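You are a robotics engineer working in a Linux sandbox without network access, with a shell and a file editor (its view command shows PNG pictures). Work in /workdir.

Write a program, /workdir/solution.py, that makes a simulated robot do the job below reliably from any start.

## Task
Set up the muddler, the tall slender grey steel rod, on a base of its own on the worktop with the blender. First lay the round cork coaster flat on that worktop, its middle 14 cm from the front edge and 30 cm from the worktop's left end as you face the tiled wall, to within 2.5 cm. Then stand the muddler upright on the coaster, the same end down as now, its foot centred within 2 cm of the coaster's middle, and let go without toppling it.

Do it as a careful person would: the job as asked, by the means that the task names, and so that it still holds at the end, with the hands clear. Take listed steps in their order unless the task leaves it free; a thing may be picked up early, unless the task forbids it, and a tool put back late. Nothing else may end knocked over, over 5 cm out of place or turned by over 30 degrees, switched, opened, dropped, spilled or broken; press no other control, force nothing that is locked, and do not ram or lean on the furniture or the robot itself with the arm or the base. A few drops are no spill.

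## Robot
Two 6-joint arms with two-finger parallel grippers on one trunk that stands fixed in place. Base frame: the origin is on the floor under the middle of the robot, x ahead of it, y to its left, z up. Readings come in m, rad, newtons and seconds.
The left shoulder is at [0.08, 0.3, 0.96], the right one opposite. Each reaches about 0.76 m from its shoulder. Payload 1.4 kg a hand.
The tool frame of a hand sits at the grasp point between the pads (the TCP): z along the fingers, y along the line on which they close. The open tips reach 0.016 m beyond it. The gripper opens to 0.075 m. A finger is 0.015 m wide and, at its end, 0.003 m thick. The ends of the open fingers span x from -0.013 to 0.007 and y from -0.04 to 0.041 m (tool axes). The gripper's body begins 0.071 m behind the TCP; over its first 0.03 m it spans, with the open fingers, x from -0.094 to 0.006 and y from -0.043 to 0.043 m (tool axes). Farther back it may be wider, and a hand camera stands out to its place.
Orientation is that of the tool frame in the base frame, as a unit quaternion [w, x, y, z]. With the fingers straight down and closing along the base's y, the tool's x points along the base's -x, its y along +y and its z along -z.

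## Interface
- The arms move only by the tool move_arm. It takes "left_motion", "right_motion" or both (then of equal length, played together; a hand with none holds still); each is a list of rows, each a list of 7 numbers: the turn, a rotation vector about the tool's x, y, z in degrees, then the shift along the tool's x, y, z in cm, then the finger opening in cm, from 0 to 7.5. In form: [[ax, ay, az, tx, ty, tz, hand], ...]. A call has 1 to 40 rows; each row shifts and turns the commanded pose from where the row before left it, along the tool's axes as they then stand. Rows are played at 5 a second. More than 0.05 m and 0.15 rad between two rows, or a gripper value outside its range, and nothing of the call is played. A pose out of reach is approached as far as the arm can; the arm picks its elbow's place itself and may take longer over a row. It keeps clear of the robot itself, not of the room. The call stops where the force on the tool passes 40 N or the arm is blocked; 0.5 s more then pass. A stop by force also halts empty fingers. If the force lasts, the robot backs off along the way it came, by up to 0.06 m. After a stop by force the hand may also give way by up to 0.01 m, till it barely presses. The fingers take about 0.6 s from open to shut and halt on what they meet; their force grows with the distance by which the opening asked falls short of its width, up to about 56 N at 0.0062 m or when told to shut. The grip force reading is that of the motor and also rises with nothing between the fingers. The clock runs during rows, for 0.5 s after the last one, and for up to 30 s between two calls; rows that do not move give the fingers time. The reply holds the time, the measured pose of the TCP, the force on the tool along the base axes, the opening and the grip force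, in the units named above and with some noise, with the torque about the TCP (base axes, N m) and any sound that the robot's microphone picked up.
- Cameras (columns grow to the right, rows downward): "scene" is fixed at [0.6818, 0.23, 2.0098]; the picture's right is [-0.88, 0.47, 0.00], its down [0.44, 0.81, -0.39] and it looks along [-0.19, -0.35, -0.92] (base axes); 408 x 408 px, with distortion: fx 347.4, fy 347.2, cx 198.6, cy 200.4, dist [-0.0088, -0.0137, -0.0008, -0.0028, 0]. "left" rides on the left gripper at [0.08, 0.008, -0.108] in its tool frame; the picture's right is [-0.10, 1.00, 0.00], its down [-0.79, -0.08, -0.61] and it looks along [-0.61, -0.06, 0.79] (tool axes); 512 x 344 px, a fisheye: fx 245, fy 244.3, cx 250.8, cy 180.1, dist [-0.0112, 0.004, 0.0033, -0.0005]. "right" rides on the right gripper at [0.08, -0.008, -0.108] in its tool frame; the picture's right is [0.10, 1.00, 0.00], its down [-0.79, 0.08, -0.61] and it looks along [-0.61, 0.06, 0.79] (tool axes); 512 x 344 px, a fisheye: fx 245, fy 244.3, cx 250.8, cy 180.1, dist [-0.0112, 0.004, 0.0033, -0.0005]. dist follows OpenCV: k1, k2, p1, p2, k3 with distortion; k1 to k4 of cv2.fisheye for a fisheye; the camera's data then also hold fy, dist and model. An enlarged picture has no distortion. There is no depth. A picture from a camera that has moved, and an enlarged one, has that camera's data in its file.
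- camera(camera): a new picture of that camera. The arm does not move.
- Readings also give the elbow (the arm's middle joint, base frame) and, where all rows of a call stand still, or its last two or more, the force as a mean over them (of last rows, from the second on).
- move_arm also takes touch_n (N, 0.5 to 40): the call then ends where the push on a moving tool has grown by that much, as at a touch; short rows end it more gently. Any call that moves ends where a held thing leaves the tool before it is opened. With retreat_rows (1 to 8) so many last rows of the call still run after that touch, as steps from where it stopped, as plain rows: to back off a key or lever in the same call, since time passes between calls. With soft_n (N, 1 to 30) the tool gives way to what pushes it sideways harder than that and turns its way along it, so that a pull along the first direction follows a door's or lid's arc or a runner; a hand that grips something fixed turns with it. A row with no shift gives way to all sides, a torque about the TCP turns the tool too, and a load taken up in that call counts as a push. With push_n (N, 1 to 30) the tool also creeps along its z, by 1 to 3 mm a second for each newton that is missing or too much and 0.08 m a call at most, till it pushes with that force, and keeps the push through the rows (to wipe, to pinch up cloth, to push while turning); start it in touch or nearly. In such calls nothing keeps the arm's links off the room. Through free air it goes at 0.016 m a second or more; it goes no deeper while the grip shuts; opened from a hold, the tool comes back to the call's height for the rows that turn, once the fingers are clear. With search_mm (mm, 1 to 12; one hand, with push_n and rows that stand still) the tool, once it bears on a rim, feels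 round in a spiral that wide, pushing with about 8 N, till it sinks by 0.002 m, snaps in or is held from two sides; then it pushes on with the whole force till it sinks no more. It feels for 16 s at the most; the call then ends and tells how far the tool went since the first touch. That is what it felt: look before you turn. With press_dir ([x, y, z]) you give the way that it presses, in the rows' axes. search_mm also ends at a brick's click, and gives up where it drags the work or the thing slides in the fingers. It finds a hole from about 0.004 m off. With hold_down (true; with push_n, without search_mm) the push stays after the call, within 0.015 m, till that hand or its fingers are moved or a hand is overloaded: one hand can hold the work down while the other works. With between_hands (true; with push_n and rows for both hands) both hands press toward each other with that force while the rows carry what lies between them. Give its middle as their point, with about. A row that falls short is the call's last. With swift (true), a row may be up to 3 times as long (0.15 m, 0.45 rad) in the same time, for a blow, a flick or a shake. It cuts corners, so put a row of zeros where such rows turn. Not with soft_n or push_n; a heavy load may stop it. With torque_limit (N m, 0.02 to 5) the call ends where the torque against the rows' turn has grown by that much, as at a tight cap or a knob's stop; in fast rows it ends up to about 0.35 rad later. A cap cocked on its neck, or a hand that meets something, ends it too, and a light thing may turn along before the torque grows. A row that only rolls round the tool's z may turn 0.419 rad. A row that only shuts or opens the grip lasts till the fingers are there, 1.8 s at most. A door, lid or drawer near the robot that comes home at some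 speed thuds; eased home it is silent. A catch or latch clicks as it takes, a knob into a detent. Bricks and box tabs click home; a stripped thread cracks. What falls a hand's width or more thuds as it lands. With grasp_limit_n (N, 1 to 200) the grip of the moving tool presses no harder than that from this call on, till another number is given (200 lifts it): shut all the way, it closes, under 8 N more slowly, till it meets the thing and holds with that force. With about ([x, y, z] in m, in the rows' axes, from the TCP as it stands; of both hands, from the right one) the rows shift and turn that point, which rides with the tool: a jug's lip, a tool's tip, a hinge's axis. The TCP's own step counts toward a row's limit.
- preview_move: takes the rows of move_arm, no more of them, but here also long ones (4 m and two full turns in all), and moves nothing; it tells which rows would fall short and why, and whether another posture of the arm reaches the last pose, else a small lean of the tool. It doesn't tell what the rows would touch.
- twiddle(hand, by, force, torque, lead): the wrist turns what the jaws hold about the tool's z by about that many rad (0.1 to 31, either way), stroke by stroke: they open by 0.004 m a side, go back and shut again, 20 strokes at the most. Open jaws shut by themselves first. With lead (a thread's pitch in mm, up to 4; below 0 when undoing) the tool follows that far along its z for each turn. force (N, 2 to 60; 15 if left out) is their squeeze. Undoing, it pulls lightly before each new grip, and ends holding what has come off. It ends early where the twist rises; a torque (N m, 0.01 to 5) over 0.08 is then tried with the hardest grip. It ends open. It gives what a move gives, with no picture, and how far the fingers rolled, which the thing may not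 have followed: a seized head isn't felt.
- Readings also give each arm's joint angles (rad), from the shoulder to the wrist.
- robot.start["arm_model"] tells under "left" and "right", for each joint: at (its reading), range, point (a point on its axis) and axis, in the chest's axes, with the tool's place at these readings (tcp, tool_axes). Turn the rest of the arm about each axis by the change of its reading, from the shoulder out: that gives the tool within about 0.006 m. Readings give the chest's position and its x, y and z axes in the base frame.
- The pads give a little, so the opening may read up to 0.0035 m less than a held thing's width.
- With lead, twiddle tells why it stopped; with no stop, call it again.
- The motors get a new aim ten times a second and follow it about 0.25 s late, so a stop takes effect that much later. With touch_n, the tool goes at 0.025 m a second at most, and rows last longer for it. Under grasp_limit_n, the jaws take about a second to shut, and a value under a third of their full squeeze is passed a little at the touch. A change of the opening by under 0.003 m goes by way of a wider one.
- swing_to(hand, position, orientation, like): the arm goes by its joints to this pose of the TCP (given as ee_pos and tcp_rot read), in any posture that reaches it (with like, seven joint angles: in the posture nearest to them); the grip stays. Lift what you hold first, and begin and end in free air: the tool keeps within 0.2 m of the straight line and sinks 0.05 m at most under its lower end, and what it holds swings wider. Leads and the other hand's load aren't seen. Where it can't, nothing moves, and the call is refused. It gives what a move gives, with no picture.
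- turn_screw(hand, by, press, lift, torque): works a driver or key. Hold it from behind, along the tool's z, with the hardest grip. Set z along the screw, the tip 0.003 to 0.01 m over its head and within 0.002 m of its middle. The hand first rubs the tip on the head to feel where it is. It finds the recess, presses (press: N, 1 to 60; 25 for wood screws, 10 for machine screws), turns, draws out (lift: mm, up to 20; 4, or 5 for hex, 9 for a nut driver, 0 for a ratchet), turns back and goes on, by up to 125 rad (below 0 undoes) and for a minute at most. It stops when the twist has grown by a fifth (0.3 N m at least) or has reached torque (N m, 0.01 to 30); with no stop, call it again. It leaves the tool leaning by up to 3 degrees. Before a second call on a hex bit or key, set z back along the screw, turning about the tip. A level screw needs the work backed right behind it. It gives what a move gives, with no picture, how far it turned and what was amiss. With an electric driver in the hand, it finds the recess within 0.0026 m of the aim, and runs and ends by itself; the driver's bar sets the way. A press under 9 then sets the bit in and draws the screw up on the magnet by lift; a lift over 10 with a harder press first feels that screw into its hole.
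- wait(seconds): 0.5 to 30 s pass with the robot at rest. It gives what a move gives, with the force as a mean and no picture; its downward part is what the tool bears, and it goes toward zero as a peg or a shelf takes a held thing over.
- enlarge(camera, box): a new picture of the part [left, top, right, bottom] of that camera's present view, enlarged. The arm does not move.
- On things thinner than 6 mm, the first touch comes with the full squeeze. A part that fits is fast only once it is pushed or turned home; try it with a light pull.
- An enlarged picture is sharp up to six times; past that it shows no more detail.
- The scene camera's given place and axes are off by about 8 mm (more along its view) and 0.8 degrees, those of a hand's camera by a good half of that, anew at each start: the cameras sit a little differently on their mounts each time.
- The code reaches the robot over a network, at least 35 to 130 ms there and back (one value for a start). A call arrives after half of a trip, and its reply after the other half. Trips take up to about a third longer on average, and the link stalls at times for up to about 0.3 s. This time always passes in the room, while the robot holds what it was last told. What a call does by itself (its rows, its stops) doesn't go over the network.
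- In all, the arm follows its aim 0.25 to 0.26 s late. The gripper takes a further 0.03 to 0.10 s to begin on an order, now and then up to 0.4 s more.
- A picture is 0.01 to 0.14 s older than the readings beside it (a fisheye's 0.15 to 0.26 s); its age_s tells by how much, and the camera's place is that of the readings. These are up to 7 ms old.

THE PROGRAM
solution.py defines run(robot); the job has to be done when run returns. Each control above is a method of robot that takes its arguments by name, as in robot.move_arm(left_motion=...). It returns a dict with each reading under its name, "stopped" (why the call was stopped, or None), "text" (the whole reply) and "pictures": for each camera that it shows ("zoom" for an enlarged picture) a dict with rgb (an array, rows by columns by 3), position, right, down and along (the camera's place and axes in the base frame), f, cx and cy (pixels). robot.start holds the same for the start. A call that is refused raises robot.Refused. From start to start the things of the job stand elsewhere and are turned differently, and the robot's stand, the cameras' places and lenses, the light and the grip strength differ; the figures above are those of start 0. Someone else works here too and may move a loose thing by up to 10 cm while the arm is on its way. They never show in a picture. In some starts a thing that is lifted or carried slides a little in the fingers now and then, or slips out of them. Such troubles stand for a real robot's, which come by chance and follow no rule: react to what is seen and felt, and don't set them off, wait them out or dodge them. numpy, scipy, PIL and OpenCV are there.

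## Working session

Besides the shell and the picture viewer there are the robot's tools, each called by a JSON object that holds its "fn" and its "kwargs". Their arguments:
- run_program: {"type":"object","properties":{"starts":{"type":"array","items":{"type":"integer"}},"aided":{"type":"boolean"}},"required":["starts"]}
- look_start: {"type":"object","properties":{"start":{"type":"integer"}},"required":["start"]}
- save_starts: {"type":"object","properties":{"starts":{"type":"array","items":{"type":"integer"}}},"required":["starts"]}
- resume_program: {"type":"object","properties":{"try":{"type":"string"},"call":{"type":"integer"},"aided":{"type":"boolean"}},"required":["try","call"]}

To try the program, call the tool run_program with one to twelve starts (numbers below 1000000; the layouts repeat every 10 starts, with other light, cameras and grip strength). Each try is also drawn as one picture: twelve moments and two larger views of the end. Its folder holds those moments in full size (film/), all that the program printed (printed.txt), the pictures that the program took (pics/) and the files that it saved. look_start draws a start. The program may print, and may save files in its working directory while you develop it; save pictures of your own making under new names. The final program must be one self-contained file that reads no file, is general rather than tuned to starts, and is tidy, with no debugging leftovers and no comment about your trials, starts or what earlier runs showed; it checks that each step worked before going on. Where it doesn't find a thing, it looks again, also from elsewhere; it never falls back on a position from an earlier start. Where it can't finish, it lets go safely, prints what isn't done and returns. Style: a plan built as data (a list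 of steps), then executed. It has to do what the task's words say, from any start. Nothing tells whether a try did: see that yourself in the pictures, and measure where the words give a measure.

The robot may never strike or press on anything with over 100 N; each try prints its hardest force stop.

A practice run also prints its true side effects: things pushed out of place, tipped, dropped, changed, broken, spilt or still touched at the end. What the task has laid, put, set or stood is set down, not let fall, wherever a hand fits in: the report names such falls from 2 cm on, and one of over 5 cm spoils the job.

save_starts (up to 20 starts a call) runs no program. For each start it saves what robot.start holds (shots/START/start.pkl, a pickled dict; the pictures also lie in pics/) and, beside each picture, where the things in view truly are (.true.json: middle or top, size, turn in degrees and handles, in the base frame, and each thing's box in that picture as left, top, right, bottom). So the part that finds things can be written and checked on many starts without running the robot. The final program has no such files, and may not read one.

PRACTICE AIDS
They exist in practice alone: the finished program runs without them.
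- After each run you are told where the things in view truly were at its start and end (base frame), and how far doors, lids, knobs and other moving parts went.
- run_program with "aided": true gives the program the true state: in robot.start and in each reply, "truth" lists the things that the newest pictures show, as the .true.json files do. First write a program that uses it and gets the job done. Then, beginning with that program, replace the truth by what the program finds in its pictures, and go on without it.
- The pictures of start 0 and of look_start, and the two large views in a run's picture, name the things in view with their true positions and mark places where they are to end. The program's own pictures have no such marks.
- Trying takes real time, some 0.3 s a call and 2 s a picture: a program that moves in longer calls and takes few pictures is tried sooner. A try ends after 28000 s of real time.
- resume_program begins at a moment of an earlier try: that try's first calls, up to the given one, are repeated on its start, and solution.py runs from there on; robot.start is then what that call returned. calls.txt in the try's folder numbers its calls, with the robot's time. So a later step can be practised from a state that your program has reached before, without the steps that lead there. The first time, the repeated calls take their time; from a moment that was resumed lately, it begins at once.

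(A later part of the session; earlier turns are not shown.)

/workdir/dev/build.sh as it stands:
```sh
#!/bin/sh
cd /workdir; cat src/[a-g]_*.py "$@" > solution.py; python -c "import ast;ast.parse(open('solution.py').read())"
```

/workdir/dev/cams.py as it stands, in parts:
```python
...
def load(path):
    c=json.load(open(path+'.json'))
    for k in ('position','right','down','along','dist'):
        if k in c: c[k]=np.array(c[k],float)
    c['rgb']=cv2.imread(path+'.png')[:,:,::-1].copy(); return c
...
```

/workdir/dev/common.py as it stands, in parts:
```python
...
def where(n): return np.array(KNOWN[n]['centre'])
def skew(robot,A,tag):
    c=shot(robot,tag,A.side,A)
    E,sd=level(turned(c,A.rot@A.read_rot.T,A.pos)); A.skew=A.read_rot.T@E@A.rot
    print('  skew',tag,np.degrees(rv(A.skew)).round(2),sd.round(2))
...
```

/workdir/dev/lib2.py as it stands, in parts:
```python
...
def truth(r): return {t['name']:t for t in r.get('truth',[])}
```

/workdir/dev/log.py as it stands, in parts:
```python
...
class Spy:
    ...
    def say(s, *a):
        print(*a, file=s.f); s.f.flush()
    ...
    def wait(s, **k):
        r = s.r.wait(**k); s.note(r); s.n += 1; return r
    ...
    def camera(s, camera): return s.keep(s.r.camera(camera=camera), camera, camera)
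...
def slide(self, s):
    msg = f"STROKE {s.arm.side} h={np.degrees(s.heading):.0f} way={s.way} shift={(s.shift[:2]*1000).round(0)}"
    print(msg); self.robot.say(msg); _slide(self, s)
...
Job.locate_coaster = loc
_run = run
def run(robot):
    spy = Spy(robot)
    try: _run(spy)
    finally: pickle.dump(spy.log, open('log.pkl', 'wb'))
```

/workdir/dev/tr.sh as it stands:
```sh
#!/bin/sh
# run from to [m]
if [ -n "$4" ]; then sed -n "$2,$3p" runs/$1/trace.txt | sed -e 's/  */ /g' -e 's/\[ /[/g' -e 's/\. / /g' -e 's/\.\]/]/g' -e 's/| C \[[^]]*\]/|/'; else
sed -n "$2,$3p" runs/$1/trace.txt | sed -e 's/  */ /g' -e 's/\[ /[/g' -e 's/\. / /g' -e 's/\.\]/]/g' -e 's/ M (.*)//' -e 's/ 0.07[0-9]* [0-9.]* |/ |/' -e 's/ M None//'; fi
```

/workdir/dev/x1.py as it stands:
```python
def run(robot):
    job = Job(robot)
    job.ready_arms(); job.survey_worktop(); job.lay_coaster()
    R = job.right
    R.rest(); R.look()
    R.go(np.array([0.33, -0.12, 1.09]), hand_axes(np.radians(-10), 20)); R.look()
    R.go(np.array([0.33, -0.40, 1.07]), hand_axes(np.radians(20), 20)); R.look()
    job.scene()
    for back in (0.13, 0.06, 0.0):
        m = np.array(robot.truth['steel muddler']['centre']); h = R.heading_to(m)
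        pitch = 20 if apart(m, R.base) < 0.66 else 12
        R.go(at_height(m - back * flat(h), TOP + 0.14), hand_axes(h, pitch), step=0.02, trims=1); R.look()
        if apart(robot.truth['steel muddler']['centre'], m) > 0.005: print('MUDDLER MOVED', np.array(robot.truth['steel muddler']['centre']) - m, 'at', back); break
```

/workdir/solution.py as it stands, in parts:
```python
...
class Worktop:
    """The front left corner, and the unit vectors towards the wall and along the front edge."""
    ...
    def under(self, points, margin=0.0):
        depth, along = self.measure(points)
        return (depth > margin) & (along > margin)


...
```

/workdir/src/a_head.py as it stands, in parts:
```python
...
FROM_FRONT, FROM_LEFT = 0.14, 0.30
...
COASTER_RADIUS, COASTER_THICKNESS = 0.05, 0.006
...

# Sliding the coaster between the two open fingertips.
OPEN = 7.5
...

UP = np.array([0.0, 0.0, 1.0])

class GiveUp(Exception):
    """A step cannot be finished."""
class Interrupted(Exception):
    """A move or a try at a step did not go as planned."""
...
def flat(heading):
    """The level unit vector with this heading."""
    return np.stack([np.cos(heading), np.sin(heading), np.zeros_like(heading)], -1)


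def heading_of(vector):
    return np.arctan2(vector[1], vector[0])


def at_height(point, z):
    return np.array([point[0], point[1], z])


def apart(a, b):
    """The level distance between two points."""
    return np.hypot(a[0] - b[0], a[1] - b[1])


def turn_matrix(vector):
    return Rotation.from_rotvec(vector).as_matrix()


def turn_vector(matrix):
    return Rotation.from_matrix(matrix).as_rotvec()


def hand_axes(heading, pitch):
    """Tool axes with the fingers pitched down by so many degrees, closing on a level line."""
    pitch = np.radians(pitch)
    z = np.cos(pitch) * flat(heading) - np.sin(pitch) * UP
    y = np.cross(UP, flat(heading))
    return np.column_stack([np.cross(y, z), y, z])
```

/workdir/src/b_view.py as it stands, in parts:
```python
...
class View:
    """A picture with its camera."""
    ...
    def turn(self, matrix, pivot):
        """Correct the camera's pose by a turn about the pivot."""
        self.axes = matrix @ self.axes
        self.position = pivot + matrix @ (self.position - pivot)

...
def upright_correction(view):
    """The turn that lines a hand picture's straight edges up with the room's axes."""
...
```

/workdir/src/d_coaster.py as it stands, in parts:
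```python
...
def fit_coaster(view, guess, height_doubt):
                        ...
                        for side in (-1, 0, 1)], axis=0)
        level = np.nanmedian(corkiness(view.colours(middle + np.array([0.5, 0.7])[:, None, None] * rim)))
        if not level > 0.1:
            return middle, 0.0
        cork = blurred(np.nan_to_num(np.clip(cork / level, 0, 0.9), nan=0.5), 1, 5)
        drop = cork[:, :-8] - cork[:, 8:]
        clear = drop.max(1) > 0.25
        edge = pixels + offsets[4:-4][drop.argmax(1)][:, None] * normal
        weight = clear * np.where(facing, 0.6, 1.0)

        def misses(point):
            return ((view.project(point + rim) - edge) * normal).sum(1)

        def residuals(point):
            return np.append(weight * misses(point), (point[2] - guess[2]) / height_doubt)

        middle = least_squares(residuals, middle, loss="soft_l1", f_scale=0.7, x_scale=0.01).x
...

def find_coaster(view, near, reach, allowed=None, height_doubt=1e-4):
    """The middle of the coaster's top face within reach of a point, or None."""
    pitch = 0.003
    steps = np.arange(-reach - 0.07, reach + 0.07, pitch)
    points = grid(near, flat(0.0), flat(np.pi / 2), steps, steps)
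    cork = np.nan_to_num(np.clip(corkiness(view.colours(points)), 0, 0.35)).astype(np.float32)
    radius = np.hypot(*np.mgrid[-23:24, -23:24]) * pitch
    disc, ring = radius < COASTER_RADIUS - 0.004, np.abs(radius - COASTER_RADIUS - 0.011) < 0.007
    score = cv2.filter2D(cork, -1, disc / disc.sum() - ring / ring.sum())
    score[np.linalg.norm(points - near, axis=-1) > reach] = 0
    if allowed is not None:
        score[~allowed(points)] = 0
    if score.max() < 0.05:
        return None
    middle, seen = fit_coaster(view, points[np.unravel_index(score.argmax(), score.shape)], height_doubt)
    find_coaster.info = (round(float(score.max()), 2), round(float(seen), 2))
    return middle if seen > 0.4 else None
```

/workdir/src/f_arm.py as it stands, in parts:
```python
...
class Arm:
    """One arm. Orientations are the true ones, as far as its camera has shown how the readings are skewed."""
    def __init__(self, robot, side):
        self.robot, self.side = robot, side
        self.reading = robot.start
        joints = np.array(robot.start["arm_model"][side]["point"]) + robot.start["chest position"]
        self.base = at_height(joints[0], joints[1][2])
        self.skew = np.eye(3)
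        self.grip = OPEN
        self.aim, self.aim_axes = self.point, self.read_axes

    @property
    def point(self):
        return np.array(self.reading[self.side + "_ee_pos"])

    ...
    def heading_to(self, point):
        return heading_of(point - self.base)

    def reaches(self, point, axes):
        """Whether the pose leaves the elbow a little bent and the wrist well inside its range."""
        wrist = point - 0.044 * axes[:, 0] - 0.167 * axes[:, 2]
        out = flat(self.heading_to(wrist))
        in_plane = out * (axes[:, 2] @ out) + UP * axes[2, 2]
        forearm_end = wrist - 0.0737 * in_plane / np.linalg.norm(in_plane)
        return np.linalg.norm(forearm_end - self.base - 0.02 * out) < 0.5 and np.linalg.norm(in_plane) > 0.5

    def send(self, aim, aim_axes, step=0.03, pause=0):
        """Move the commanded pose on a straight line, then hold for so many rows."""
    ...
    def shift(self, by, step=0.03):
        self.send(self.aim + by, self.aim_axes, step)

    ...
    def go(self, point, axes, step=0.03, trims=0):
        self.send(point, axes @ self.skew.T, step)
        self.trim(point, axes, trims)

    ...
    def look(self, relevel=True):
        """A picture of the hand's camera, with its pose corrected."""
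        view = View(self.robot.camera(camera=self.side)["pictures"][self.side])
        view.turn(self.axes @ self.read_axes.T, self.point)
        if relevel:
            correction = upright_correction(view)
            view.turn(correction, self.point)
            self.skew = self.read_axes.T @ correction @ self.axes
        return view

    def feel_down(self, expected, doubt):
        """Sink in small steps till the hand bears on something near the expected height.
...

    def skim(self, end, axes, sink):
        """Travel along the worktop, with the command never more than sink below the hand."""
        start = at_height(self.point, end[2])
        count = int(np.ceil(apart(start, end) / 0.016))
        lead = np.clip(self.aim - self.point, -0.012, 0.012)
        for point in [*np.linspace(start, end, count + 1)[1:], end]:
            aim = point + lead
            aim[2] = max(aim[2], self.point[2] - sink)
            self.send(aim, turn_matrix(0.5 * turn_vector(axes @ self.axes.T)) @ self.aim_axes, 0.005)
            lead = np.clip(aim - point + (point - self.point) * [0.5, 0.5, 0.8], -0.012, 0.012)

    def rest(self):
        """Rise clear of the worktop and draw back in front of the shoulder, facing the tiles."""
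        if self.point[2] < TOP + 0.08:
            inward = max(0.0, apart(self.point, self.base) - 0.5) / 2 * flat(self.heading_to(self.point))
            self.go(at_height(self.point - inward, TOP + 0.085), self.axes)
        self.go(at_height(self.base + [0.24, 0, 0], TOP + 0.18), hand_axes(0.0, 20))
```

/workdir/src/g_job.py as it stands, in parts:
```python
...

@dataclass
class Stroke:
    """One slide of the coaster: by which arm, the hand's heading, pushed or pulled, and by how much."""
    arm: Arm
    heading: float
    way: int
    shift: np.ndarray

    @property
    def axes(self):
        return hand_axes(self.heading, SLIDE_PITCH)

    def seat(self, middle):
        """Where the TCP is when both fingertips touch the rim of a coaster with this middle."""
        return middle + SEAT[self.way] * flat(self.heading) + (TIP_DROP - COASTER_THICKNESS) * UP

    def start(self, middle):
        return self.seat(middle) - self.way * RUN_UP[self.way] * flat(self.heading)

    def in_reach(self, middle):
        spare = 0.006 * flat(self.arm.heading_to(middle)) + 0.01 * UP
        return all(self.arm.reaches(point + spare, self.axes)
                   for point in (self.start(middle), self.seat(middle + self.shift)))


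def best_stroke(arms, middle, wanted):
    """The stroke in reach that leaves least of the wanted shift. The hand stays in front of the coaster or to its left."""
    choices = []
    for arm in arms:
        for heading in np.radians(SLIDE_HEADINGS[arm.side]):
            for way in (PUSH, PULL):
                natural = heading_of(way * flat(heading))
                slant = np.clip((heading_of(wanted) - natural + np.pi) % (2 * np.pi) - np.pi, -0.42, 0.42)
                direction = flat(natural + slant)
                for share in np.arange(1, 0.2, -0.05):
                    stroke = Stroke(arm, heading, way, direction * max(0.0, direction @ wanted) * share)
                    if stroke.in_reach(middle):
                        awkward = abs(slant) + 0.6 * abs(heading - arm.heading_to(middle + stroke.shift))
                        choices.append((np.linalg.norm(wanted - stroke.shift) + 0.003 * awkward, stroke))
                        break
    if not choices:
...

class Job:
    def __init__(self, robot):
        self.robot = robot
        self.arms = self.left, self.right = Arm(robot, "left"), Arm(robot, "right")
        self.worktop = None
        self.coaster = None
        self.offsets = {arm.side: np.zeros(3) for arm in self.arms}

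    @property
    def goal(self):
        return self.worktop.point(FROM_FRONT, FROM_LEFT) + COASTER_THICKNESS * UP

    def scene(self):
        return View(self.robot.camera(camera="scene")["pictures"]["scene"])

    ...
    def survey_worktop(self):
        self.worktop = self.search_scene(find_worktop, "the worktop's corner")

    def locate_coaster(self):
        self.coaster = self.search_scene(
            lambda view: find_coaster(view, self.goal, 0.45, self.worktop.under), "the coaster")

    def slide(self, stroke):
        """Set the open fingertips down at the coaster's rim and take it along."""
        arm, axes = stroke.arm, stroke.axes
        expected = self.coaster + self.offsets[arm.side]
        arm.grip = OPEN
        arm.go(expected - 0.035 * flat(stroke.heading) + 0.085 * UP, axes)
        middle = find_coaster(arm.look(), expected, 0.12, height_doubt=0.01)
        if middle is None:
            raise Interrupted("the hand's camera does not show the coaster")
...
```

View /workdir/dev/a.png

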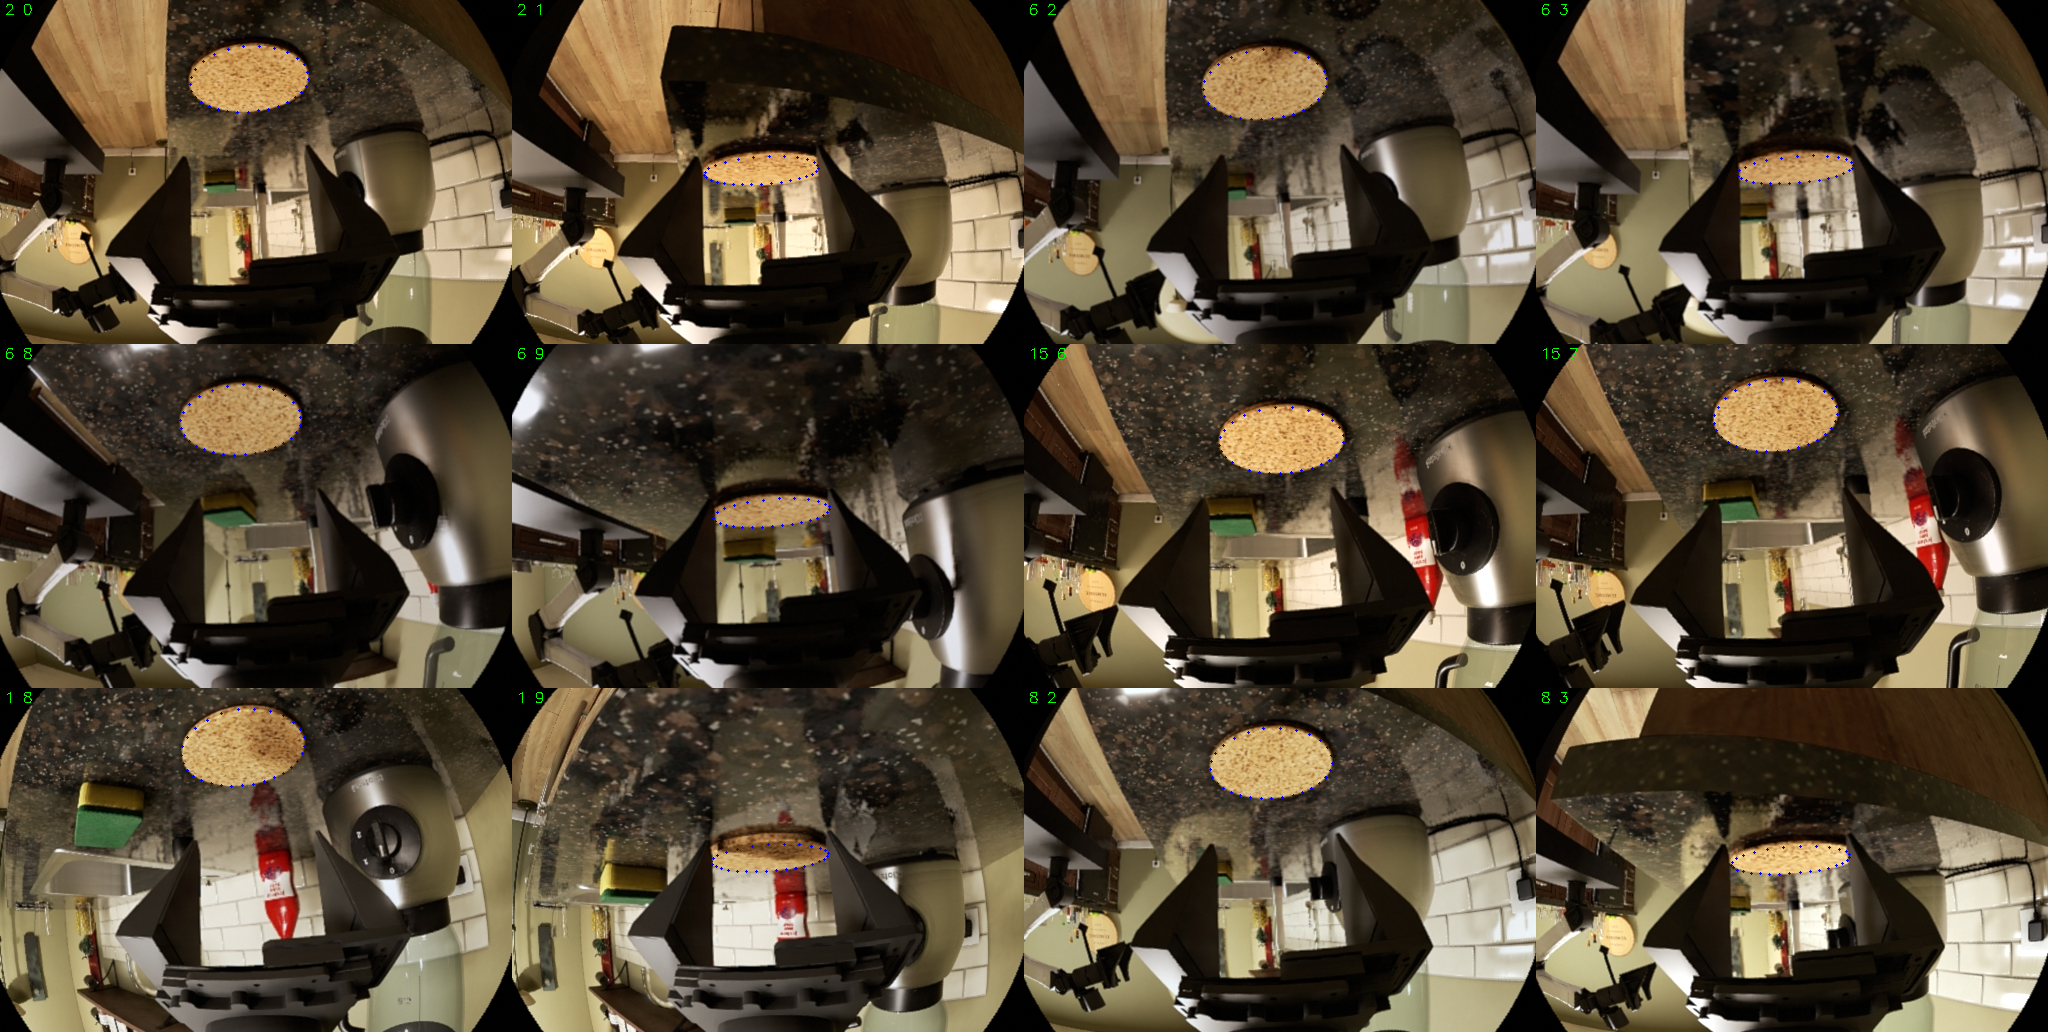

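```bash
cd /workdir; cat > dev/t4.py <<'E'
import pickle,json,time,sys,glob
exec(''.join(open(f).read() for f in sorted(glob.glob('src/[a-d]_*.py'))))
np.set_printoptions(precision=1,suppress=True,linewidth=160)
for st in (15,):
    for e in [e for e in pickle.load(open(f'runs/012_start{st}/log.pkl','rb')) if e['tag']=='slide'][:10]:
        v=View(e['cam']); v.turn(e['rot']@e['skew']@e['rot'].T,e['pos'])
        R=upright_correction(v)
        if e['pos'][2]>0.97: v.turn(R,e['pos'])
        ct=np.array(e['truth']['coaster']['centre'])+[0,0,0.003]
        find_coaster.info=None
        c=find_coaster(v,ct,0.04,height_doubt=0.008)
        T=e['rot']@e['skew']; d=flat(heading_of(T[:,2])); l=np.cross(UP,d)
        print(st,e['n'],None if c is None else np.array([(c-ct)@d,(c-ct)@l,(c-ct)[2]])*1000,find_coaster.info,'tcp', e['pos']*1000,'cam in tool',(e['cam']['position']-e['pos'])@e['rot']*1000,np.degrees(turn_vector(e['skew'])),np.degrees(turn_vector(R)))
E
python dev/t4.py; dev/tr.sh 012_start15 60 90
```

```text
15 10 [ 2.5 -6.2  4.1] (0.27, 0.99) tcp [ 508.9  234.3 1002.4] cam in tool [  79.6    7.9 -107.1] [0.3 5.2 2.7] [-5.9  4.   1.3]
15 22 [30.6 -5.7  1.7] (0.19, 0.82) tcp [515.4 238.7 935.6] cam in tool [  79.5    8.  -107.3] [ 3.5  0.7 -1.9] [ 0.1  0.  -0.8]
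15 27 [  6.3 -10.4  11.1] (0.22, 0.99) tcp [ 494.2  131.3 1007.4] cam in tool [  79.3    7.6 -107.4] [ 3.5  0.7 -1.9] [ 2.7 -0.3 -0.8]
15 40 [ 21.9 -12.9   7.7] (0.17, 0.82) tcp [481.4 145.4 940.3] cam in tool [  79.5    7.4 -107.6] [ 3.   3.  -0.3] [-0.1  0.3  0.1]
15 58 [  8.8 -13.9  18.6] (0.16, 0.96) tcp [ 516.8   55.1 1014. ] cam in tool [  79.1    7.9 -107.8] [ 3.   3.  -0.3] [0.4 0.2 1.1]
15 72 [ 22.7 -16.5  13. ] (0.12, 0.78) tcp [503.3  69.8 944. ] cam in tool [  79.4    8.  -107.3] [ 2.2  3.5 -1. ] [ 1.  -0.3 -1. ]
15 85 [18.2 -4.9 38.4] (0.1, 0.97) tcp [ 543.4   20.7 1024.6] cam in tool [  78.6    7.9 -107.3] [ 2.2  3.5 -1. ] [ 1.2  2.9 -0.5]
15 102 [16.9 -7.3 40.3] (0.11, 1.0) tcp [ 551.3   16.8 1043.9] cam in tool [  78.6    7.7 -108. ] [ 4.3  5.6 -2.2] [ 0.  -0.4 -0.3]
15 119 [15.5 -6.4 42.1] (0.11, 1.0) tcp [ 548.4   16.8 1046.5] cam in tool [  77.3    7.7 -110.1] [ 4.2  5.5 -1.7] [ 0.6 -0.2 -0.2]
15 136 [15.7 -6.  41.4] (0.11, 0.99) tcp [ 550.4   18.9 1048.9] cam in tool [  77.9    7.2 -109.4] [ 4.1  5.9 -1.3] [-0.3 -0.2  0.2]
56 PICTURE scene scene search_scene None | C [0.541, 0.034]
coaster off [-28 53] true [-27 59]
STROKE left h=-60 way=1 shift=[28 -53]
57 l 67.0 [0.5168 0.0551 1.014 ] lag [-1 1 2] F [-9.1, 4.0, -4.8] | C [0.541, 0.034] 
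58 PICTURE left left slide [3 3 -0.3] | C [0.541, 0.034]
59 l 68.6 [0.5025 0.0707 0.9656] lag [-1 -1 -5] F [6.3, -2.9, 1.6] | C [0.541, 0.034] 
60 l 69.3 [0.5034 0.0709 0.9691] lag [-1 -1 -7] F [4.8, -2.0, 1.5] | C [0.541, 0.034] 
61 l 70.3 [0.5034 0.0715 0.9656] lag [-1 -0 -6] F [5.6, -2.0, 2.3] | C [0.541, 0.034] 
62 l 71.1 [0.5032 0.0718 0.962 ] lag [-2 -0 -6] F [4.4, -1.7, 0.1] | C [0.541, 0.034] 
63 l 71.9 [0.5028 0.0719 0.9582] lag [-2 -0 -5] F [0.2, -0.4, 0.2] | C [0.541, 0.034] 
64 l 72.7 [0.5041 0.0715 0.9571] lag [-1 -0 -3] F [2.4, -1.8, 1.1] | C [0.541, 0.034] 
65 l 73.5 [0.5039 0.0719 0.9537] lag [-1 -0 -2] F [6.9, -2.1, 2.0] | C [0.541, 0.034] 
66 l 74.3 [0.5037 0.0721 0.9498] lag [-1 0 -2] F [3.6, -0.9, 2.4] | C [0.541, 0.034] 
67 l 75.1 [0.5032 0.0721 0.9465] lag [-2 0 -1] F [-2.0, 0.5, 1.2] | C [0.541, 0.034] 
68 l 75.9 [0.5043 0.0718 0.9447] lag [-1 -0 1] F [3.6, -1.0, 2.5] | C [0.541, 0.034] 
69 l 76.7 [0.5039 0.0709 0.9442] lag [-1 -1 5] F [4.1, -1.3, 5.4] | C [0.541, 0.034] 
70 l 77.5 [0.5036 0.0702 0.9438] lag [-1 -2 8] F [5.1, -0.8, 5.6] | C [0.541, 0.034] 
71 l 78.3 [0.5033 0.0698 0.944 ] lag [-2 -2 5] F [2.7, -0.2, 3.0] | C [0.541, 0.034] 
72 PICTURE left left slide [2.2 3.5 -1 ] | C [0.541, 0.034]
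73 l 79.7 [0.5088 0.0643 0.9437] lag [-4 5 5] F [-5.7, 3.3, -0.8] | C [0.541, 0.034] 
74 l 80.6 [0.51 0.0612 0.944 ] lag [-5 5 5] F [-5.4, 3.4, 0.4] | C [0.541, 0.034] 
75 l 82.0 [0.5215 0.0437 0.9466] lag [-0 2 8] F [-7.6, 4.0, -1.3] | C [0.546, 0.02] 
76 l 83.2 [0.5279 0.0316 0.9493] lag [1 2 8] F [-7.0, 3.6, -0.9] | C [0.552, 0.011] 
77 l 84.4 [0.5322 0.0174 0.9503] lag [-1 1 6] F [-9.3, 4.6, -2.8] | C [0.556, 0.004] 
78 l 85.9 [0.5388 0.0041 0.9513] lag [-1 1 6] F [-11.6, 5.8, -2.2] | C [0.561, 0.0] 
79 l 86.7 [0.5389 0.0039 0.9516] lag [-1 0 5] F [-6.5, 2.7, -0.6] | C [0.561, 0.0] 
80 l 88.3 [0.5243 0.0276 0.984 ] lag [0 -2 -8] F [7.0, -4.1, 1.4] | C [0.561, 0.001] 
81 l 89.1 [0.5067 0.0361 0.9896] lag [-1 -1 -5] F [7.5, -4.0, 2.2] | C [0.561, 0.001] 
82 l 92.3 [0.3001 0.2975 1.095 ] lag [0 -2 5] F [1.7, 3.1, 3.9] | C [0.561, 0.001] 
83 PICTURE scene scene search_scene None | C [0.561, 0.001]
coaster off [-7 19] true [-7 26]
```

```bash
cd /workdir; python - <<'E'
s=open('src/a_head.py').read()
a=s.index('# Sliding the coaster between'); b=s.index('UP = np.array')
s=s[:a]+'''# Finger openings (cm).
OPEN, SHUT = 7.5, 0.0

# The coaster is wider than the gripper, so it is slid with the side of the shut fingertips.
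SLIDE_PITCH = 50
TIP_AHEAD, TIP_BELOW = 0.004, 0.02
CONTACT = COASTER_RADIUS + 0.004
RUN_UP = 0.018
MAX_SLANT = np.radians(25)
SLIDE_HEADINGS = {"left": np.radians(range(-45, 46, 5)), "right": np.radians(range(-20, 41, 5))}

'''+s[b:]
s=s.replace('''def at_height(point, z):''','''def wrapped(angle):
    return (angle + np.pi) % (2 * np.pi) - np.pi


def at_height(point, z):''')
open('src/a_head.py','w').write(s)

s=open('src/f_arm.py').read()
s=s.replace('''        view = View(self.robot.camera(camera=self.side)["pictures"][self.side])
''','''        self.reading = self.robot.wait(seconds=0.5)
        view = View(self.robot.camera(camera=self.side)["pictures"][self.side])
''')
a=s.index('    def skim'); b=s.index('    def rest')
s=s[:a]+'''    def skim(self, point, axes, sink):
        """Take a short step along the worktop, with the command never more than sink below the hand."""
        aim = point + self.lead
        aim[2] = max(aim[2], self.point[2] - sink)
        self.send(aim, turn_matrix(0.5 * turn_vector(axes @ self.axes.T)) @ self.aim_axes, 0.005)
        self.lead = np.clip(aim - point + (point - self.point) * [0.5, 0.5, 0.8], -0.012, 0.012)

'''+s[b:]
s=s.replace('''        self.aim, self.aim_axes = self.point, self.read_axes

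    @property
    def point''','''        self.aim, self.aim_axes = self.point, self.read_axes
        self.lead = np.zeros(3)

    @property
    def point''')
s=s.replace('''        self.send(point, axes @ self.skew.T, step)
''','''        self.lead = np.zeros(3)
        self.send(point, axes @ self.skew.T, step)
''')
open('src/f_arm.py','w').write(s)

s=open('src/d_coaster.py').read()
s=s.replace("np.where(facing, 0.6, 1.0)","np.where(facing, 0.4, 1.0)")
open('src/d_coaster.py','w').write(s)

s=open('src/g_job.py').read()
a=s.index('@dataclass\nclass Stroke'); b=s.index('class Job')
s=s[:a]+'''@dataclass
class Stroke:
    """One straight slide of the coaster: the arm, the hand's heading, and the shift."""
    arm: Arm
    heading: float
    shift: np.ndarray

    @property
    def axes(self):
        return hand_axes(self.heading, SLIDE_PITCH)

    @property
    def direction(self):
        return flat(heading_of(self.shift))

    def tcp_for(self, tip):
        return tip - TIP_AHEAD * flat(self.heading) + TIP_BELOW * UP

    def steer(self, remaining):
        """The direction nearest to the remaining way in which the fingers' side can push."""
        square = self.heading + np.copysign(np.pi / 2, wrapped(heading_of(self.shift) - self.heading))
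        limit = MAX_SLANT + np.radians(10)
        return flat(square + np.clip(wrapped(heading_of(remaining) - square), -limit, limit))


def stroke_between(arms, start, end):
    """The handiest stroke from one place of the coaster's middle to another, with its awkwardness."""
    best = np.inf, None
    for arm in arms:
        for heading in SLIDE_HEADINGS[arm.side]:
            stroke = Stroke(arm, heading, (end - start) * [1, 1, 0])
            slant = abs(abs(wrapped(heading_of(stroke.shift) - heading)) - np.pi / 2)
            awkwardness = slant + 0.8 * abs(heading - arm.heading_to(end))
            if slant > MAX_SLANT or awkwardness >= best[0]:
                continue
            tips = start, start - (CONTACT + RUN_UP) * stroke.direction, end - CONTACT * stroke.direction
            spare = 0.012 * flat(arm.heading_to(end)) + 0.015 * UP
            if all(arm.reaches(stroke.tcp_for(tip) + spare, stroke.axes) for tip in tips):
                best = awkwardness, stroke
    return best


def next_stroke(arms, worktop, start, goal):
    """The stroke to the goal, or else the first of two that meet in the strip along the front edge."""
    stroke = stroke_between(arms, start, goal)[1]
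    if stroke is not None:
        return stroke
    best = np.inf, None
    for depth in np.arange(0.07, FROM_FRONT + 0.011, 0.01):
        for along in np.arange(0.08, FROM_LEFT + 0.021, 0.015):
            via = at_height(worktop.point(depth, along), goal[2])
            if min(apart(start, via), apart(via, goal)) < 0.02:
                continue
            first, stroke = stroke_between(arms, start, via)
            if first < best[0]:
                cost = first + stroke_between(arms, via, goal)[0] + 10 * (apart(start, via) + apart(via, goal))
                best = min(best, (cost, stroke), key=lambda choice: choice[0])
    return best[1]


'''+s[b:]
a=s.index('    def slide(self'); 
s=s[:a]+'''    def touch_coaster(self, stroke):
        """Find the coaster with the hand's camera and feel the height of its top.

        Gives its middle, the height of the TCP with the tips on the worktop, and a light downward lead.
        """
        arm, axes = stroke.arm, stroke.axes
        expected = self.coaster + self.offsets[arm.side]
        arm.grip = SHUT
        arm.go(expected - 0.04 * flat(stroke.heading) + 0.085 * UP, axes)
        middle = find_coaster(arm.look(), expected, 0.12, height_doubt=0.01)
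        if middle is None:
            raise Interrupted("the hand's camera does not show the coaster")
        self.offsets[arm.side] = (middle - self.coaster) * [1, 1, 0]
        if apart(middle, expected) > 0.035:
            raise Interrupted("the coaster is not where it was expected")
        probe = stroke.tcp_for(middle)
        arm.go(probe + 0.022 * UP, axes, step=0.02)
        trailing = arm.feel_down(probe[2], 0.018)
        if trailing is None:
            raise Interrupted("the fingertips did not find the coaster's top")
        height = arm.point[2] - COASTER_THICKNESS
        now = find_coaster(arm.look(relevel=False), middle, 0.03, height_doubt=0.005)
        if now is None or apart(now, middle) > 0.02:
            raise Interrupted("the coaster has been moved")
        return now, height, np.clip(trailing, 0.005, 0.009)

    def slide(self, stroke):
        """Set the fingertips down beside the coaster and steer it along by what the cameras show."""
        arm, axes, direction = stroke.arm, stroke.axes, stroke.direction
        middle, height, sink = self.touch_coaster(stroke)
        target = middle + stroke.shift

        def step_to(tip):
            # Beyond the slab's edge the tips stay just above its level; on it they rest lightly.
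            on_slab = self.worktop.under(arm.point - self.offsets[arm.side], 0.008)
            arm.skim(at_height(stroke.tcp_for(tip), height + (-0.004 if on_slab else 0.0025)), axes, sink)

        start = at_height(stroke.tcp_for(middle - (CONTACT + RUN_UP) * direction), height)
        arm.go(arm.point + 0.022 * UP, axes, step=0.011)
        arm.go(start + 0.022 * UP, axes, step=0.015)
        for above in (0.012, 0.006, 0.003):
            arm.skim(start + above * UP, axes, 0.015)
        for gap in (0.66, 0.33, 0.0):
            step_to(middle - (CONTACT + gap * RUN_UP) * direction)

        for _ in range(int(np.linalg.norm(stroke.shift) / 0.02) + 6):
            middle, seen = fit_coaster(arm.look(relevel=False), middle, 0.003)
            if seen < 0.35 or abs(apart(stroke.tcp_for(middle), arm.point) - CONTACT) > 0.018:
                raise Interrupted("the coaster is no longer at the fingertips")
            if apart(target, middle) < 0.05:
                overhead = find_coaster(self.scene(), middle - self.offsets[arm.side], 0.03, least_seen=0.6)
                if overhead is not None:
                    target = middle + self.coaster + stroke.shift - overhead
            remaining = (target - middle) * [1, 1, 0]
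            if np.linalg.norm(remaining) > 0.02:
                direction = stroke.steer(remaining)
            if remaining @ direction < 0.003:
                break
            middle = middle + min(0.02, remaining @ direction) * direction
            step_to(middle - CONTACT * direction)
        arm.go(arm.point - 0.012 * direction - 0.01 * flat(stroke.heading) + 0.03 * UP, axes, step=0.01)

    def lay_coaster(self):
        for tries in range(10):
            self.locate_coaster()
            miss = apart(self.goal, self.coaster)
            if miss < (0.010 if tries < 4 else 0.016):
                return
            stroke = next_stroke(self.arms, self.worktop, self.coaster, self.goal)
            if stroke is None:
                raise GiveUp("the coaster is out of reach")
            try:
                self.slide(stroke)
            except Interrupted as reason:
                print("Sliding again:", reason)
            stroke.arm.rest()
        raise GiveUp("the coaster does not come to its place")

'''
open('src/g_job.py','w').write(s)
s=open('src/d_coaster.py').read()
s=s.replace("height_doubt=1e-4):","height_doubt=1e-4, least_seen=0.4):").replace("seen > 0.4 else","seen > least_seen else")
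open('src/d_coaster.py','w').write(s)
s=open('dev/log.py').read()
s=s.replace(" way={s.way}","")
s=s.replace("_run = run","""_fit = fit_coaster
SPY = []
def fit_coaster(view, guess, height_doubt):
    m, seen = _fit(view, guess, height_doubt); c = SPY[0].truth.get('coaster')
    SPY[0].say('   fit', m, 'seen %.2f' % seen, c and ((m - c['centre'] - [0, 0, 0.003]) * 1000).round(0)); return m, seen
_run = run""").replace("    spy = Spy(robot)\n","    spy = Spy(robot); SPY.append(spy)\n")
open('dev/log.py','w').write(s)
s=open('dev/x1.py').read().replace("job.lay_coaster()\n","\n    try: job.lay_coaster()\n    except GiveUp as e: print('GAVE UP', e)\n").replace("job.survey_worktop(); \n","job.survey_worktop()\n")
open('dev/x1.py','w').write(s)
E
dev/build.sh dev/x1.py; cat > dev/t3.py <<'E'
import pickle,json,numpy as np,time
exec(open('/workdir/solution.py').read())
class Rb: pass
for n in range(10):
    r=Rb(); r.start=pickle.load(open(f'/workdir/shots/{n}/start.pkl','rb'))
    T={t['name']:t for t in json.load(open(f'/workdir/shots/{n}/pics/000_scene.true.json'))['things']}
    arms=[Arm(r,'left'),Arm(r,'right')]
    c=np.array(T['coaster']['centre'])+[0,0,.003]; g=np.array(T['left back bar worktop']['top'])-[0.17,0,-0.006]
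    w=Worktop(g+[-0.14,0.3,-0.006],flat(0.0),flat(-np.pi/2))
    def plan(c):
        out=[]
        for i in range(4):
            if apart(c,g)<0.008: break
            s=next_stroke(arms,w,c,g)
            if s is None: out.append(None); break
            c=c+s.shift; out.append((s.arm.side[0],round(np.degrees(s.heading)),(s.shift[:2]*1000).round(0).astype(int).tolist()))
        return out
    t=time.time(); print(n,g[:2],plan(c),round(time.time()-t,2))
    if n in (4,5):
      for a in range(0,360,45): print('   ',a,plan(g+0.015*flat(np.radians(a))),plan(g+0.05*flat(np.radians(a))))
E
python dev/t3.py
```

```text
0 [ 0.518 -0.073] [('l', 5, [63, -230])] 0.0
1 [0.518 0.027] [('l', 20, [70, -176])] 0.01
2 [ 0.518 -0.073] [('l', 5, [70, -197])] 0.01
3 [ 0.468 -0.023] [('l', 15, [91, -257])] 0.0
4 [ 0.518 -0.123] [('l', -30, [-21, -38]), ('r', 20, [50, -160])] 1.57
    0 [('r', 30, [-15, 25]), ('r', 0, [0, -25])] [('r', 35, [-50, 40]), ('r', 0, [0, -40])]
    45 [('r', 0, [-1, -31]), ('r', 25, [-10, 20])] [('r', 35, [-25, 35]), ('r', 10, [-10, -70])]
    90 [('r', 0, [0, -15])] [('r', 0, [0, -50])]
    135 [('r', 40, [11, -11])] [('r', 40, [35, -35])]
    180 [('r', 35, [15, -20]), ('r', 0, [0, 20])] [('l', -45, [40, 25]), ('r', 20, [10, -25])]
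    225 [('r', 0, [1, 36]), ('r', 20, [10, -25])] [('r', -20, [35, 35])]
    270 [('r', 0, [0, 15])] [('r', 0, [0, 50])]
    315 [('r', 40, [-11, 11])] [('r', 40, [-35, 35])]
5 [ 0.568 -0.023] [('l', 0, [32, -208])] 0.01
    0 [None] [None]
    45 [None] [None]
    90 [('r', 25, [-10, 25]), ('l', -5, [10, -40])] [('l', -5, [0, -50])]
    135 [('r', 40, [11, -11])] [('r', 40, [35, -35])]
    180 [('r', 35, [15, -20]), ('r', 0, [0, 20])] [('l', -30, [20, 40]), ('r', 35, [30, -40])]
    225 [('r', 15, [-9, 36]), ('r', 35, [20, -25])] [('r', 40, [-15, 15]), ('l', -45, [50, 20])]
    270 [('r', 0, [0, 15])] [('r', 0, [0, 50])]
    315 [('r', 15, [-11, 51]), ('l', -10, [0, -40])] [None]
6 [ 0.468 -0.073] [('l', 10, [52, -240])] 0.01
7 [ 0.518 -0.073] [('r', 40, [65, -44])] 0.0
8 [ 0.568 -0.023] [('l', -5, [3, -230])] 0.01
9 [ 0.518 -0.073] [('r', 20, [29, -81])] 0.01
```

```bash
cd /workdir; dev/build.sh dev/x1.py dev/log.py
```

```text
(no output)
```

{"fn": "run_program", "kwargs": {"starts": [1,3,4,8,15], "aided": true}}

```text
start 1: the program ran to its end; ended at 582 s after 725 calls; force stops 0; side effects: none; picture: runs/013_start1/film.png
truly, at the start (base frame, m): coaster middle [0.448, 0.203, 0.913], turned 39.0 degrees; left back bar worktop top [0.688, 0.027, 0.91], turned -90.0 degrees; steel muddler middle [0.643, -0.172, 1.012], turned -110.0 degrees; sponge middle [0.49, -0.13, 0.926]; blender speed dial middle [0.619, 0.104, 0.995], turned to 0.0 degrees (shut 0.0, open 120.0)
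truly, at the end (base frame, m): coaster middle [0.486, 0.164, 0.913], turned 34.0 degrees; left back bar worktop top [0.688, 0.027, 0.91], turned -90.0 degrees; steel muddler middle [0.643, -0.172, 1.012], turned -110.0 degrees; sponge middle [0.49, -0.13, 0.926]; dish soap middle [0.87, -0.13, 1.022], turned -90.0 degrees; blender speed dial middle [0.619, 0.104, 0.995], turned to 0.0 degrees (shut 0.0, open 120.0); blender jug middle [0.714, 0.095, 1.163], turned -80.0 degrees; blender middle [0.71, 0.12, 0.985], turned -80.0 degrees; blender lid middle [0.71, 0.12, 1.272], turned -80.0 degrees; plug middle [0.922, -0.38, 0.926], turned -90.0 degrees
truly, parts that move: blender speed dial turns from 0 (shut) to 120 (open) degrees: 0 at the start, 0 to 0 on the way, 0 at the end; back bar cupboard door turns from 0 (shut) to 94 (open) degrees: 0 at the start, 0 to 0 on the way, 0 at the end
coaster off [-71. 175.] true [-70. 178.]
STROKE left h=20 shift=[  71. -175.]
coaster off [-69. 174.] true [-68. 177.]
STROKE left h=20 shift=[  69. -174.]
coaster off [-65. 172.] true [-64. 175.]
STROKE left h=20 shift=[  65. -172.]
coaster off [-62. 172.] true [-62. 175.]
STROKE left h=20 shift=[  62. -172.]
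coaster off [-60. 172.] true [-59. 174.]
STROKE left h=15 shift=[  60. -172.]
coaster off [-56. 170.] true [-54. 173.]
STROKE left h=15 shift=[  56. -170.]
coaster off [-50. 156.] true [-48. 159.]
STROKE left h=15 shift=[  50. -156.]
coaster off [-46. 155.] true [-44. 158.]
STROKE left h=15 shift=[  46. -155.]
coaster off [-41. 147.] true [-39. 150.]
STROKE left h=15 shift=[  41. -147.]
coaster off [-37. 140.] true [-35. 143.]
STROKE left h=15 shift=[  37. -140.]
GAVE UP the coaster does not come to its place

start 3: the program ran to its end; ended at 147 s after 158 calls; force stops 0; side effects: none; picture: runs/013_start3/film.png
truly, at the start (base frame, m): coaster middle [0.377, 0.234, 0.913], turned 180.0 degrees; left back bar worktop top [0.638, -0.023, 0.91], turned -90.0 degrees; steel muddler middle [0.683, -0.154, 1.012], turned 130.0 degrees; sponge middle [0.44, -0.18, 0.926]; blender speed dial middle [0.569, 0.054, 0.995], turned to 0.0 degrees (shut 0.0, open 120.0); blender middle [0.66, 0.07, 0.985], turned -80.0 degrees; blender jug middle [0.664, 0.045, 1.163], turned -80.0 degrees
truly, at the end (base frame, m): coaster middle [0.467, -0.017, 0.913], turned -166.0 degrees; left back bar worktop top [0.638, -0.023, 0.91], turned -90.0 degrees; steel muddler middle [0.683, -0.154, 1.012], turned 130.0 degrees; dish soap middle [0.82, -0.18, 1.022], turned -90.0 degrees; blender jug middle [0.664, 0.045, 1.163], turned -80.0 degrees; blender middle [0.66, 0.07, 0.985], turned -80.0 degrees; blender speed dial middle [0.569, 0.054, 0.995], turned to 0.0 degrees (shut 0.0, open 120.0); sponge middle [0.44, -0.18, 0.926]; blender lid middle [0.66, 0.07, 1.272], turned -80.0 degrees; plug middle [0.872, -0.43, 0.926], turned -90.0 degrees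; blender cord middle [0.849, 0.174, 0.93]; blender plug middle [0.928, 0.21, 1.04], turned -90.0 degrees
truly, parts that move: blender speed dial turns from 0 (shut) to 120 (open) degrees: 0 at the start, 0 to 0 on the way, 0 at the end; back bar cupboard door turns from 0 (shut) to 94 (open) degrees: 0 at the start, 0 to 0 on the way, 0 at the end
coaster off [-95. 251.] true [-91. 259.]
STROKE left h=20 shift=[  95. -251.]
coaster off [ -8. -16.] true [ -6. -12.]
STROKE left h=-30 shift=[ 8. 16.]
coaster off [-3.  3.] true [-1.  8.]

start 4: the program ran to its end; ended at 186 s after 198 calls; force stops 0; side effects: muddler tipped; picture: runs/013_start4/film.png
truly, at the start (base frame, m): coaster middle [0.489, 0.075, 0.913], turned 91.0 degrees; left back bar worktop top [0.688, -0.123, 0.91], turned -90.0 degrees; steel muddler middle [0.642, -0.353, 1.012], turned -130.0 degrees; sponge middle [0.49, -0.28, 0.926]; blender speed dial middle [0.619, -0.046, 0.995], turned to 0.0 degrees (shut 0.0, open 120.0); back bar cupboard door middle [0.427, -0.098, 0.515], turned to 0.0 degrees (shut 0.0, open 94.0)
truly, at the end (base frame, m): coaster middle [0.517, -0.114, 0.913], turned 102.0 degrees; left back bar worktop top [0.688, -0.123, 0.91], turned -90.0 degrees; steel muddler middle [0.766, -0.366, 0.927], turned -95.0 degrees; sponge middle [0.489, -0.28, 0.926]; dish soap middle [0.87, -0.28, 1.022], turned -90.0 degrees; blender speed dial middle [0.619, -0.046, 0.995], turned to 0.0 degrees (shut 0.0, open 120.0); blender jug middle [0.714, -0.055, 1.163], turned -80.0 degrees; blender middle [0.71, -0.03, 0.985], turned -80.0 degrees; plug middle [0.922, -0.53, 0.926], turned -90.0 degrees; blender lid middle [0.71, -0.03, 1.272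], turned -80.0 degrees; tap spout middle [0.85, -0.72, 1.182], turned to 0.0 degrees (shut 0.0, open 60.0)
truly, parts that move: blender speed dial turns from 0 (shut) to 120 (open) degrees: 0 at the start, 0 to 0 on the way, 0 at the end; back bar cupboard door turns from 0 (shut) to 94 (open) degrees: 0 at the start, 0 to 0 on the way, 0 at the end; tap spout turns from 0 (shut) to 60 (open) degrees: 0 at the start, 0 to 0 on the way, 0 at the end
coaster off [-32. 193.] true [-29. 200.]
STROKE left h=-30 shift=[-20. -34.]
Sliding again: the coaster has been moved
coaster off [  5. 133.] true [  7. 140.]
STROKE left h=-35 shift=[-36. -48.]
coaster off [-27.  81.] true [-25.  89.]
STROKE right h=20 shift=[ 27. -81.]
coaster off [-14. -35.] true [-13. -27.]
STROKE right h=-20 shift=[14. 35.]
coaster off [-2.  3.] true [-1. 11.]
MUDDLER MOVED [ 0.124 -0.013 -0.085] at 0.0

start 8: the program ran to its end; ended at 127 s after 133 calls; force stops 0; side effects: none; picture: runs/013_start8/film.png
truly, at the start (base frame, m): coaster middle [0.565, 0.207, 0.913], turned 100.0 degrees; left back bar worktop top [0.738, -0.023, 0.91], turned -90.0 degrees; steel muddler middle [0.716, -0.307, 1.012], turned 160.0 degrees; sponge middle [0.54, -0.18, 0.926]
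truly, at the end (base frame, m): coaster middle [0.566, -0.024, 0.913], turned 107.0 degrees; left back bar worktop top [0.738, -0.023, 0.91], turned -90.0 degrees; steel muddler middle [0.716, -0.307, 1.012], turned 160.0 degrees; dish soap middle [0.92, -0.18, 1.022], turned -90.0 degrees; sponge middle [0.54, -0.18, 0.926]; plug middle [0.972, -0.43, 0.926], turned -90.0 degrees; blender speed dial middle [0.669, 0.054, 0.995], turned to 0.0 degrees (shut 0.0, open 120.0); blender jug middle [0.764, 0.045, 1.163], turned -80.0 degrees; tap spout middle [0.9, -0.62, 1.182], turned to 0.0 degrees (shut 0.0, open 60.0); blender middle [0.76, 0.07, 0.985], turned -80.0 degrees; blender lid middle [0.76, 0.07, 1.272], turned -80.0 degrees
truly, parts that move: blender speed dial turns from 0 (shut) to 120 (open) degrees: 0 at the start, 0 to 0 on the way, 0 at the end; back bar cupboard door turns from 0 (shut) to 94 (open) degrees: 0 at the start, 0 to 0 on the way, 0 at the end; tap spout turns from 0 (shut) to 60 (open) degrees: 0 at the start, 0 to 0 on the way, 0 at the end
coaster off [ -3. 228.] true [ -3. 232.]
STROKE left h=0 shift=[   3. -228.]
coaster off [-11.  -7.] true [-8. -4.]
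STROKE left h=-40 shift=[11.  7.]
coaster off [-4. -2.] true [-2.  1.]

start 15: the program ran to its end; ended at 91 s after 87 calls; force stops 0; side effects: none; picture: runs/013_start15/film.png
truly, at the start (base frame, m): coaster middle [0.536, 0.185, 0.913], turned -41.0 degrees; left back bar worktop top [0.738, -0.023, 0.91], turned -90.0 degrees; steel muddler middle [0.707, -0.119, 1.012], turned -36.0 degrees; sponge middle [0.54, -0.18, 0.926]; blender speed dial middle [0.669, 0.054, 0.995], turned to 0.0 degrees (shut 0.0, open 120.0)
truly, at the end (base frame, m): coaster middle [0.564, -0.008, 0.913], turned -36.0 degrees; left back bar worktop top [0.738, -0.023, 0.91], turned -90.0 degrees; steel muddler middle [0.707, -0.119, 1.012], turned -36.0 degrees; blender speed dial middle [0.669, 0.054, 0.995], turned to 0.0 degrees (shut 0.0, open 120.0); blender middle [0.76, 0.07, 0.985], turned -80.0 degrees; blender jug middle [0.764, 0.045, 1.163], turned -80.0 degrees; sponge middle [0.54, -0.18, 0.926]; dish soap middle [0.92, -0.18, 1.022], turned -90.0 degrees; blender lid middle [0.76, 0.07, 1.272], turned -80.0 degrees; blender cord middle [0.949, 0.174, 0.93]; plug middle [0.972, -0.43, 0.926], turned -90.0 degrees
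truly, parts that move: blender speed dial turns from 0 (shut) to 120 (open) degrees: 0 at the start, 0 to 0 on the way, 0 at the end; back bar cupboard door turns from 0 (shut) to 94 (open) degrees: 0 at the start, 0 to 0 on the way, 0 at the end
coaster off [-34. 205.] true [-32. 210.]
STROKE left h=5 shift=[  34. -205.]
coaster off [-3. 10.] true [-4. 17.]
```

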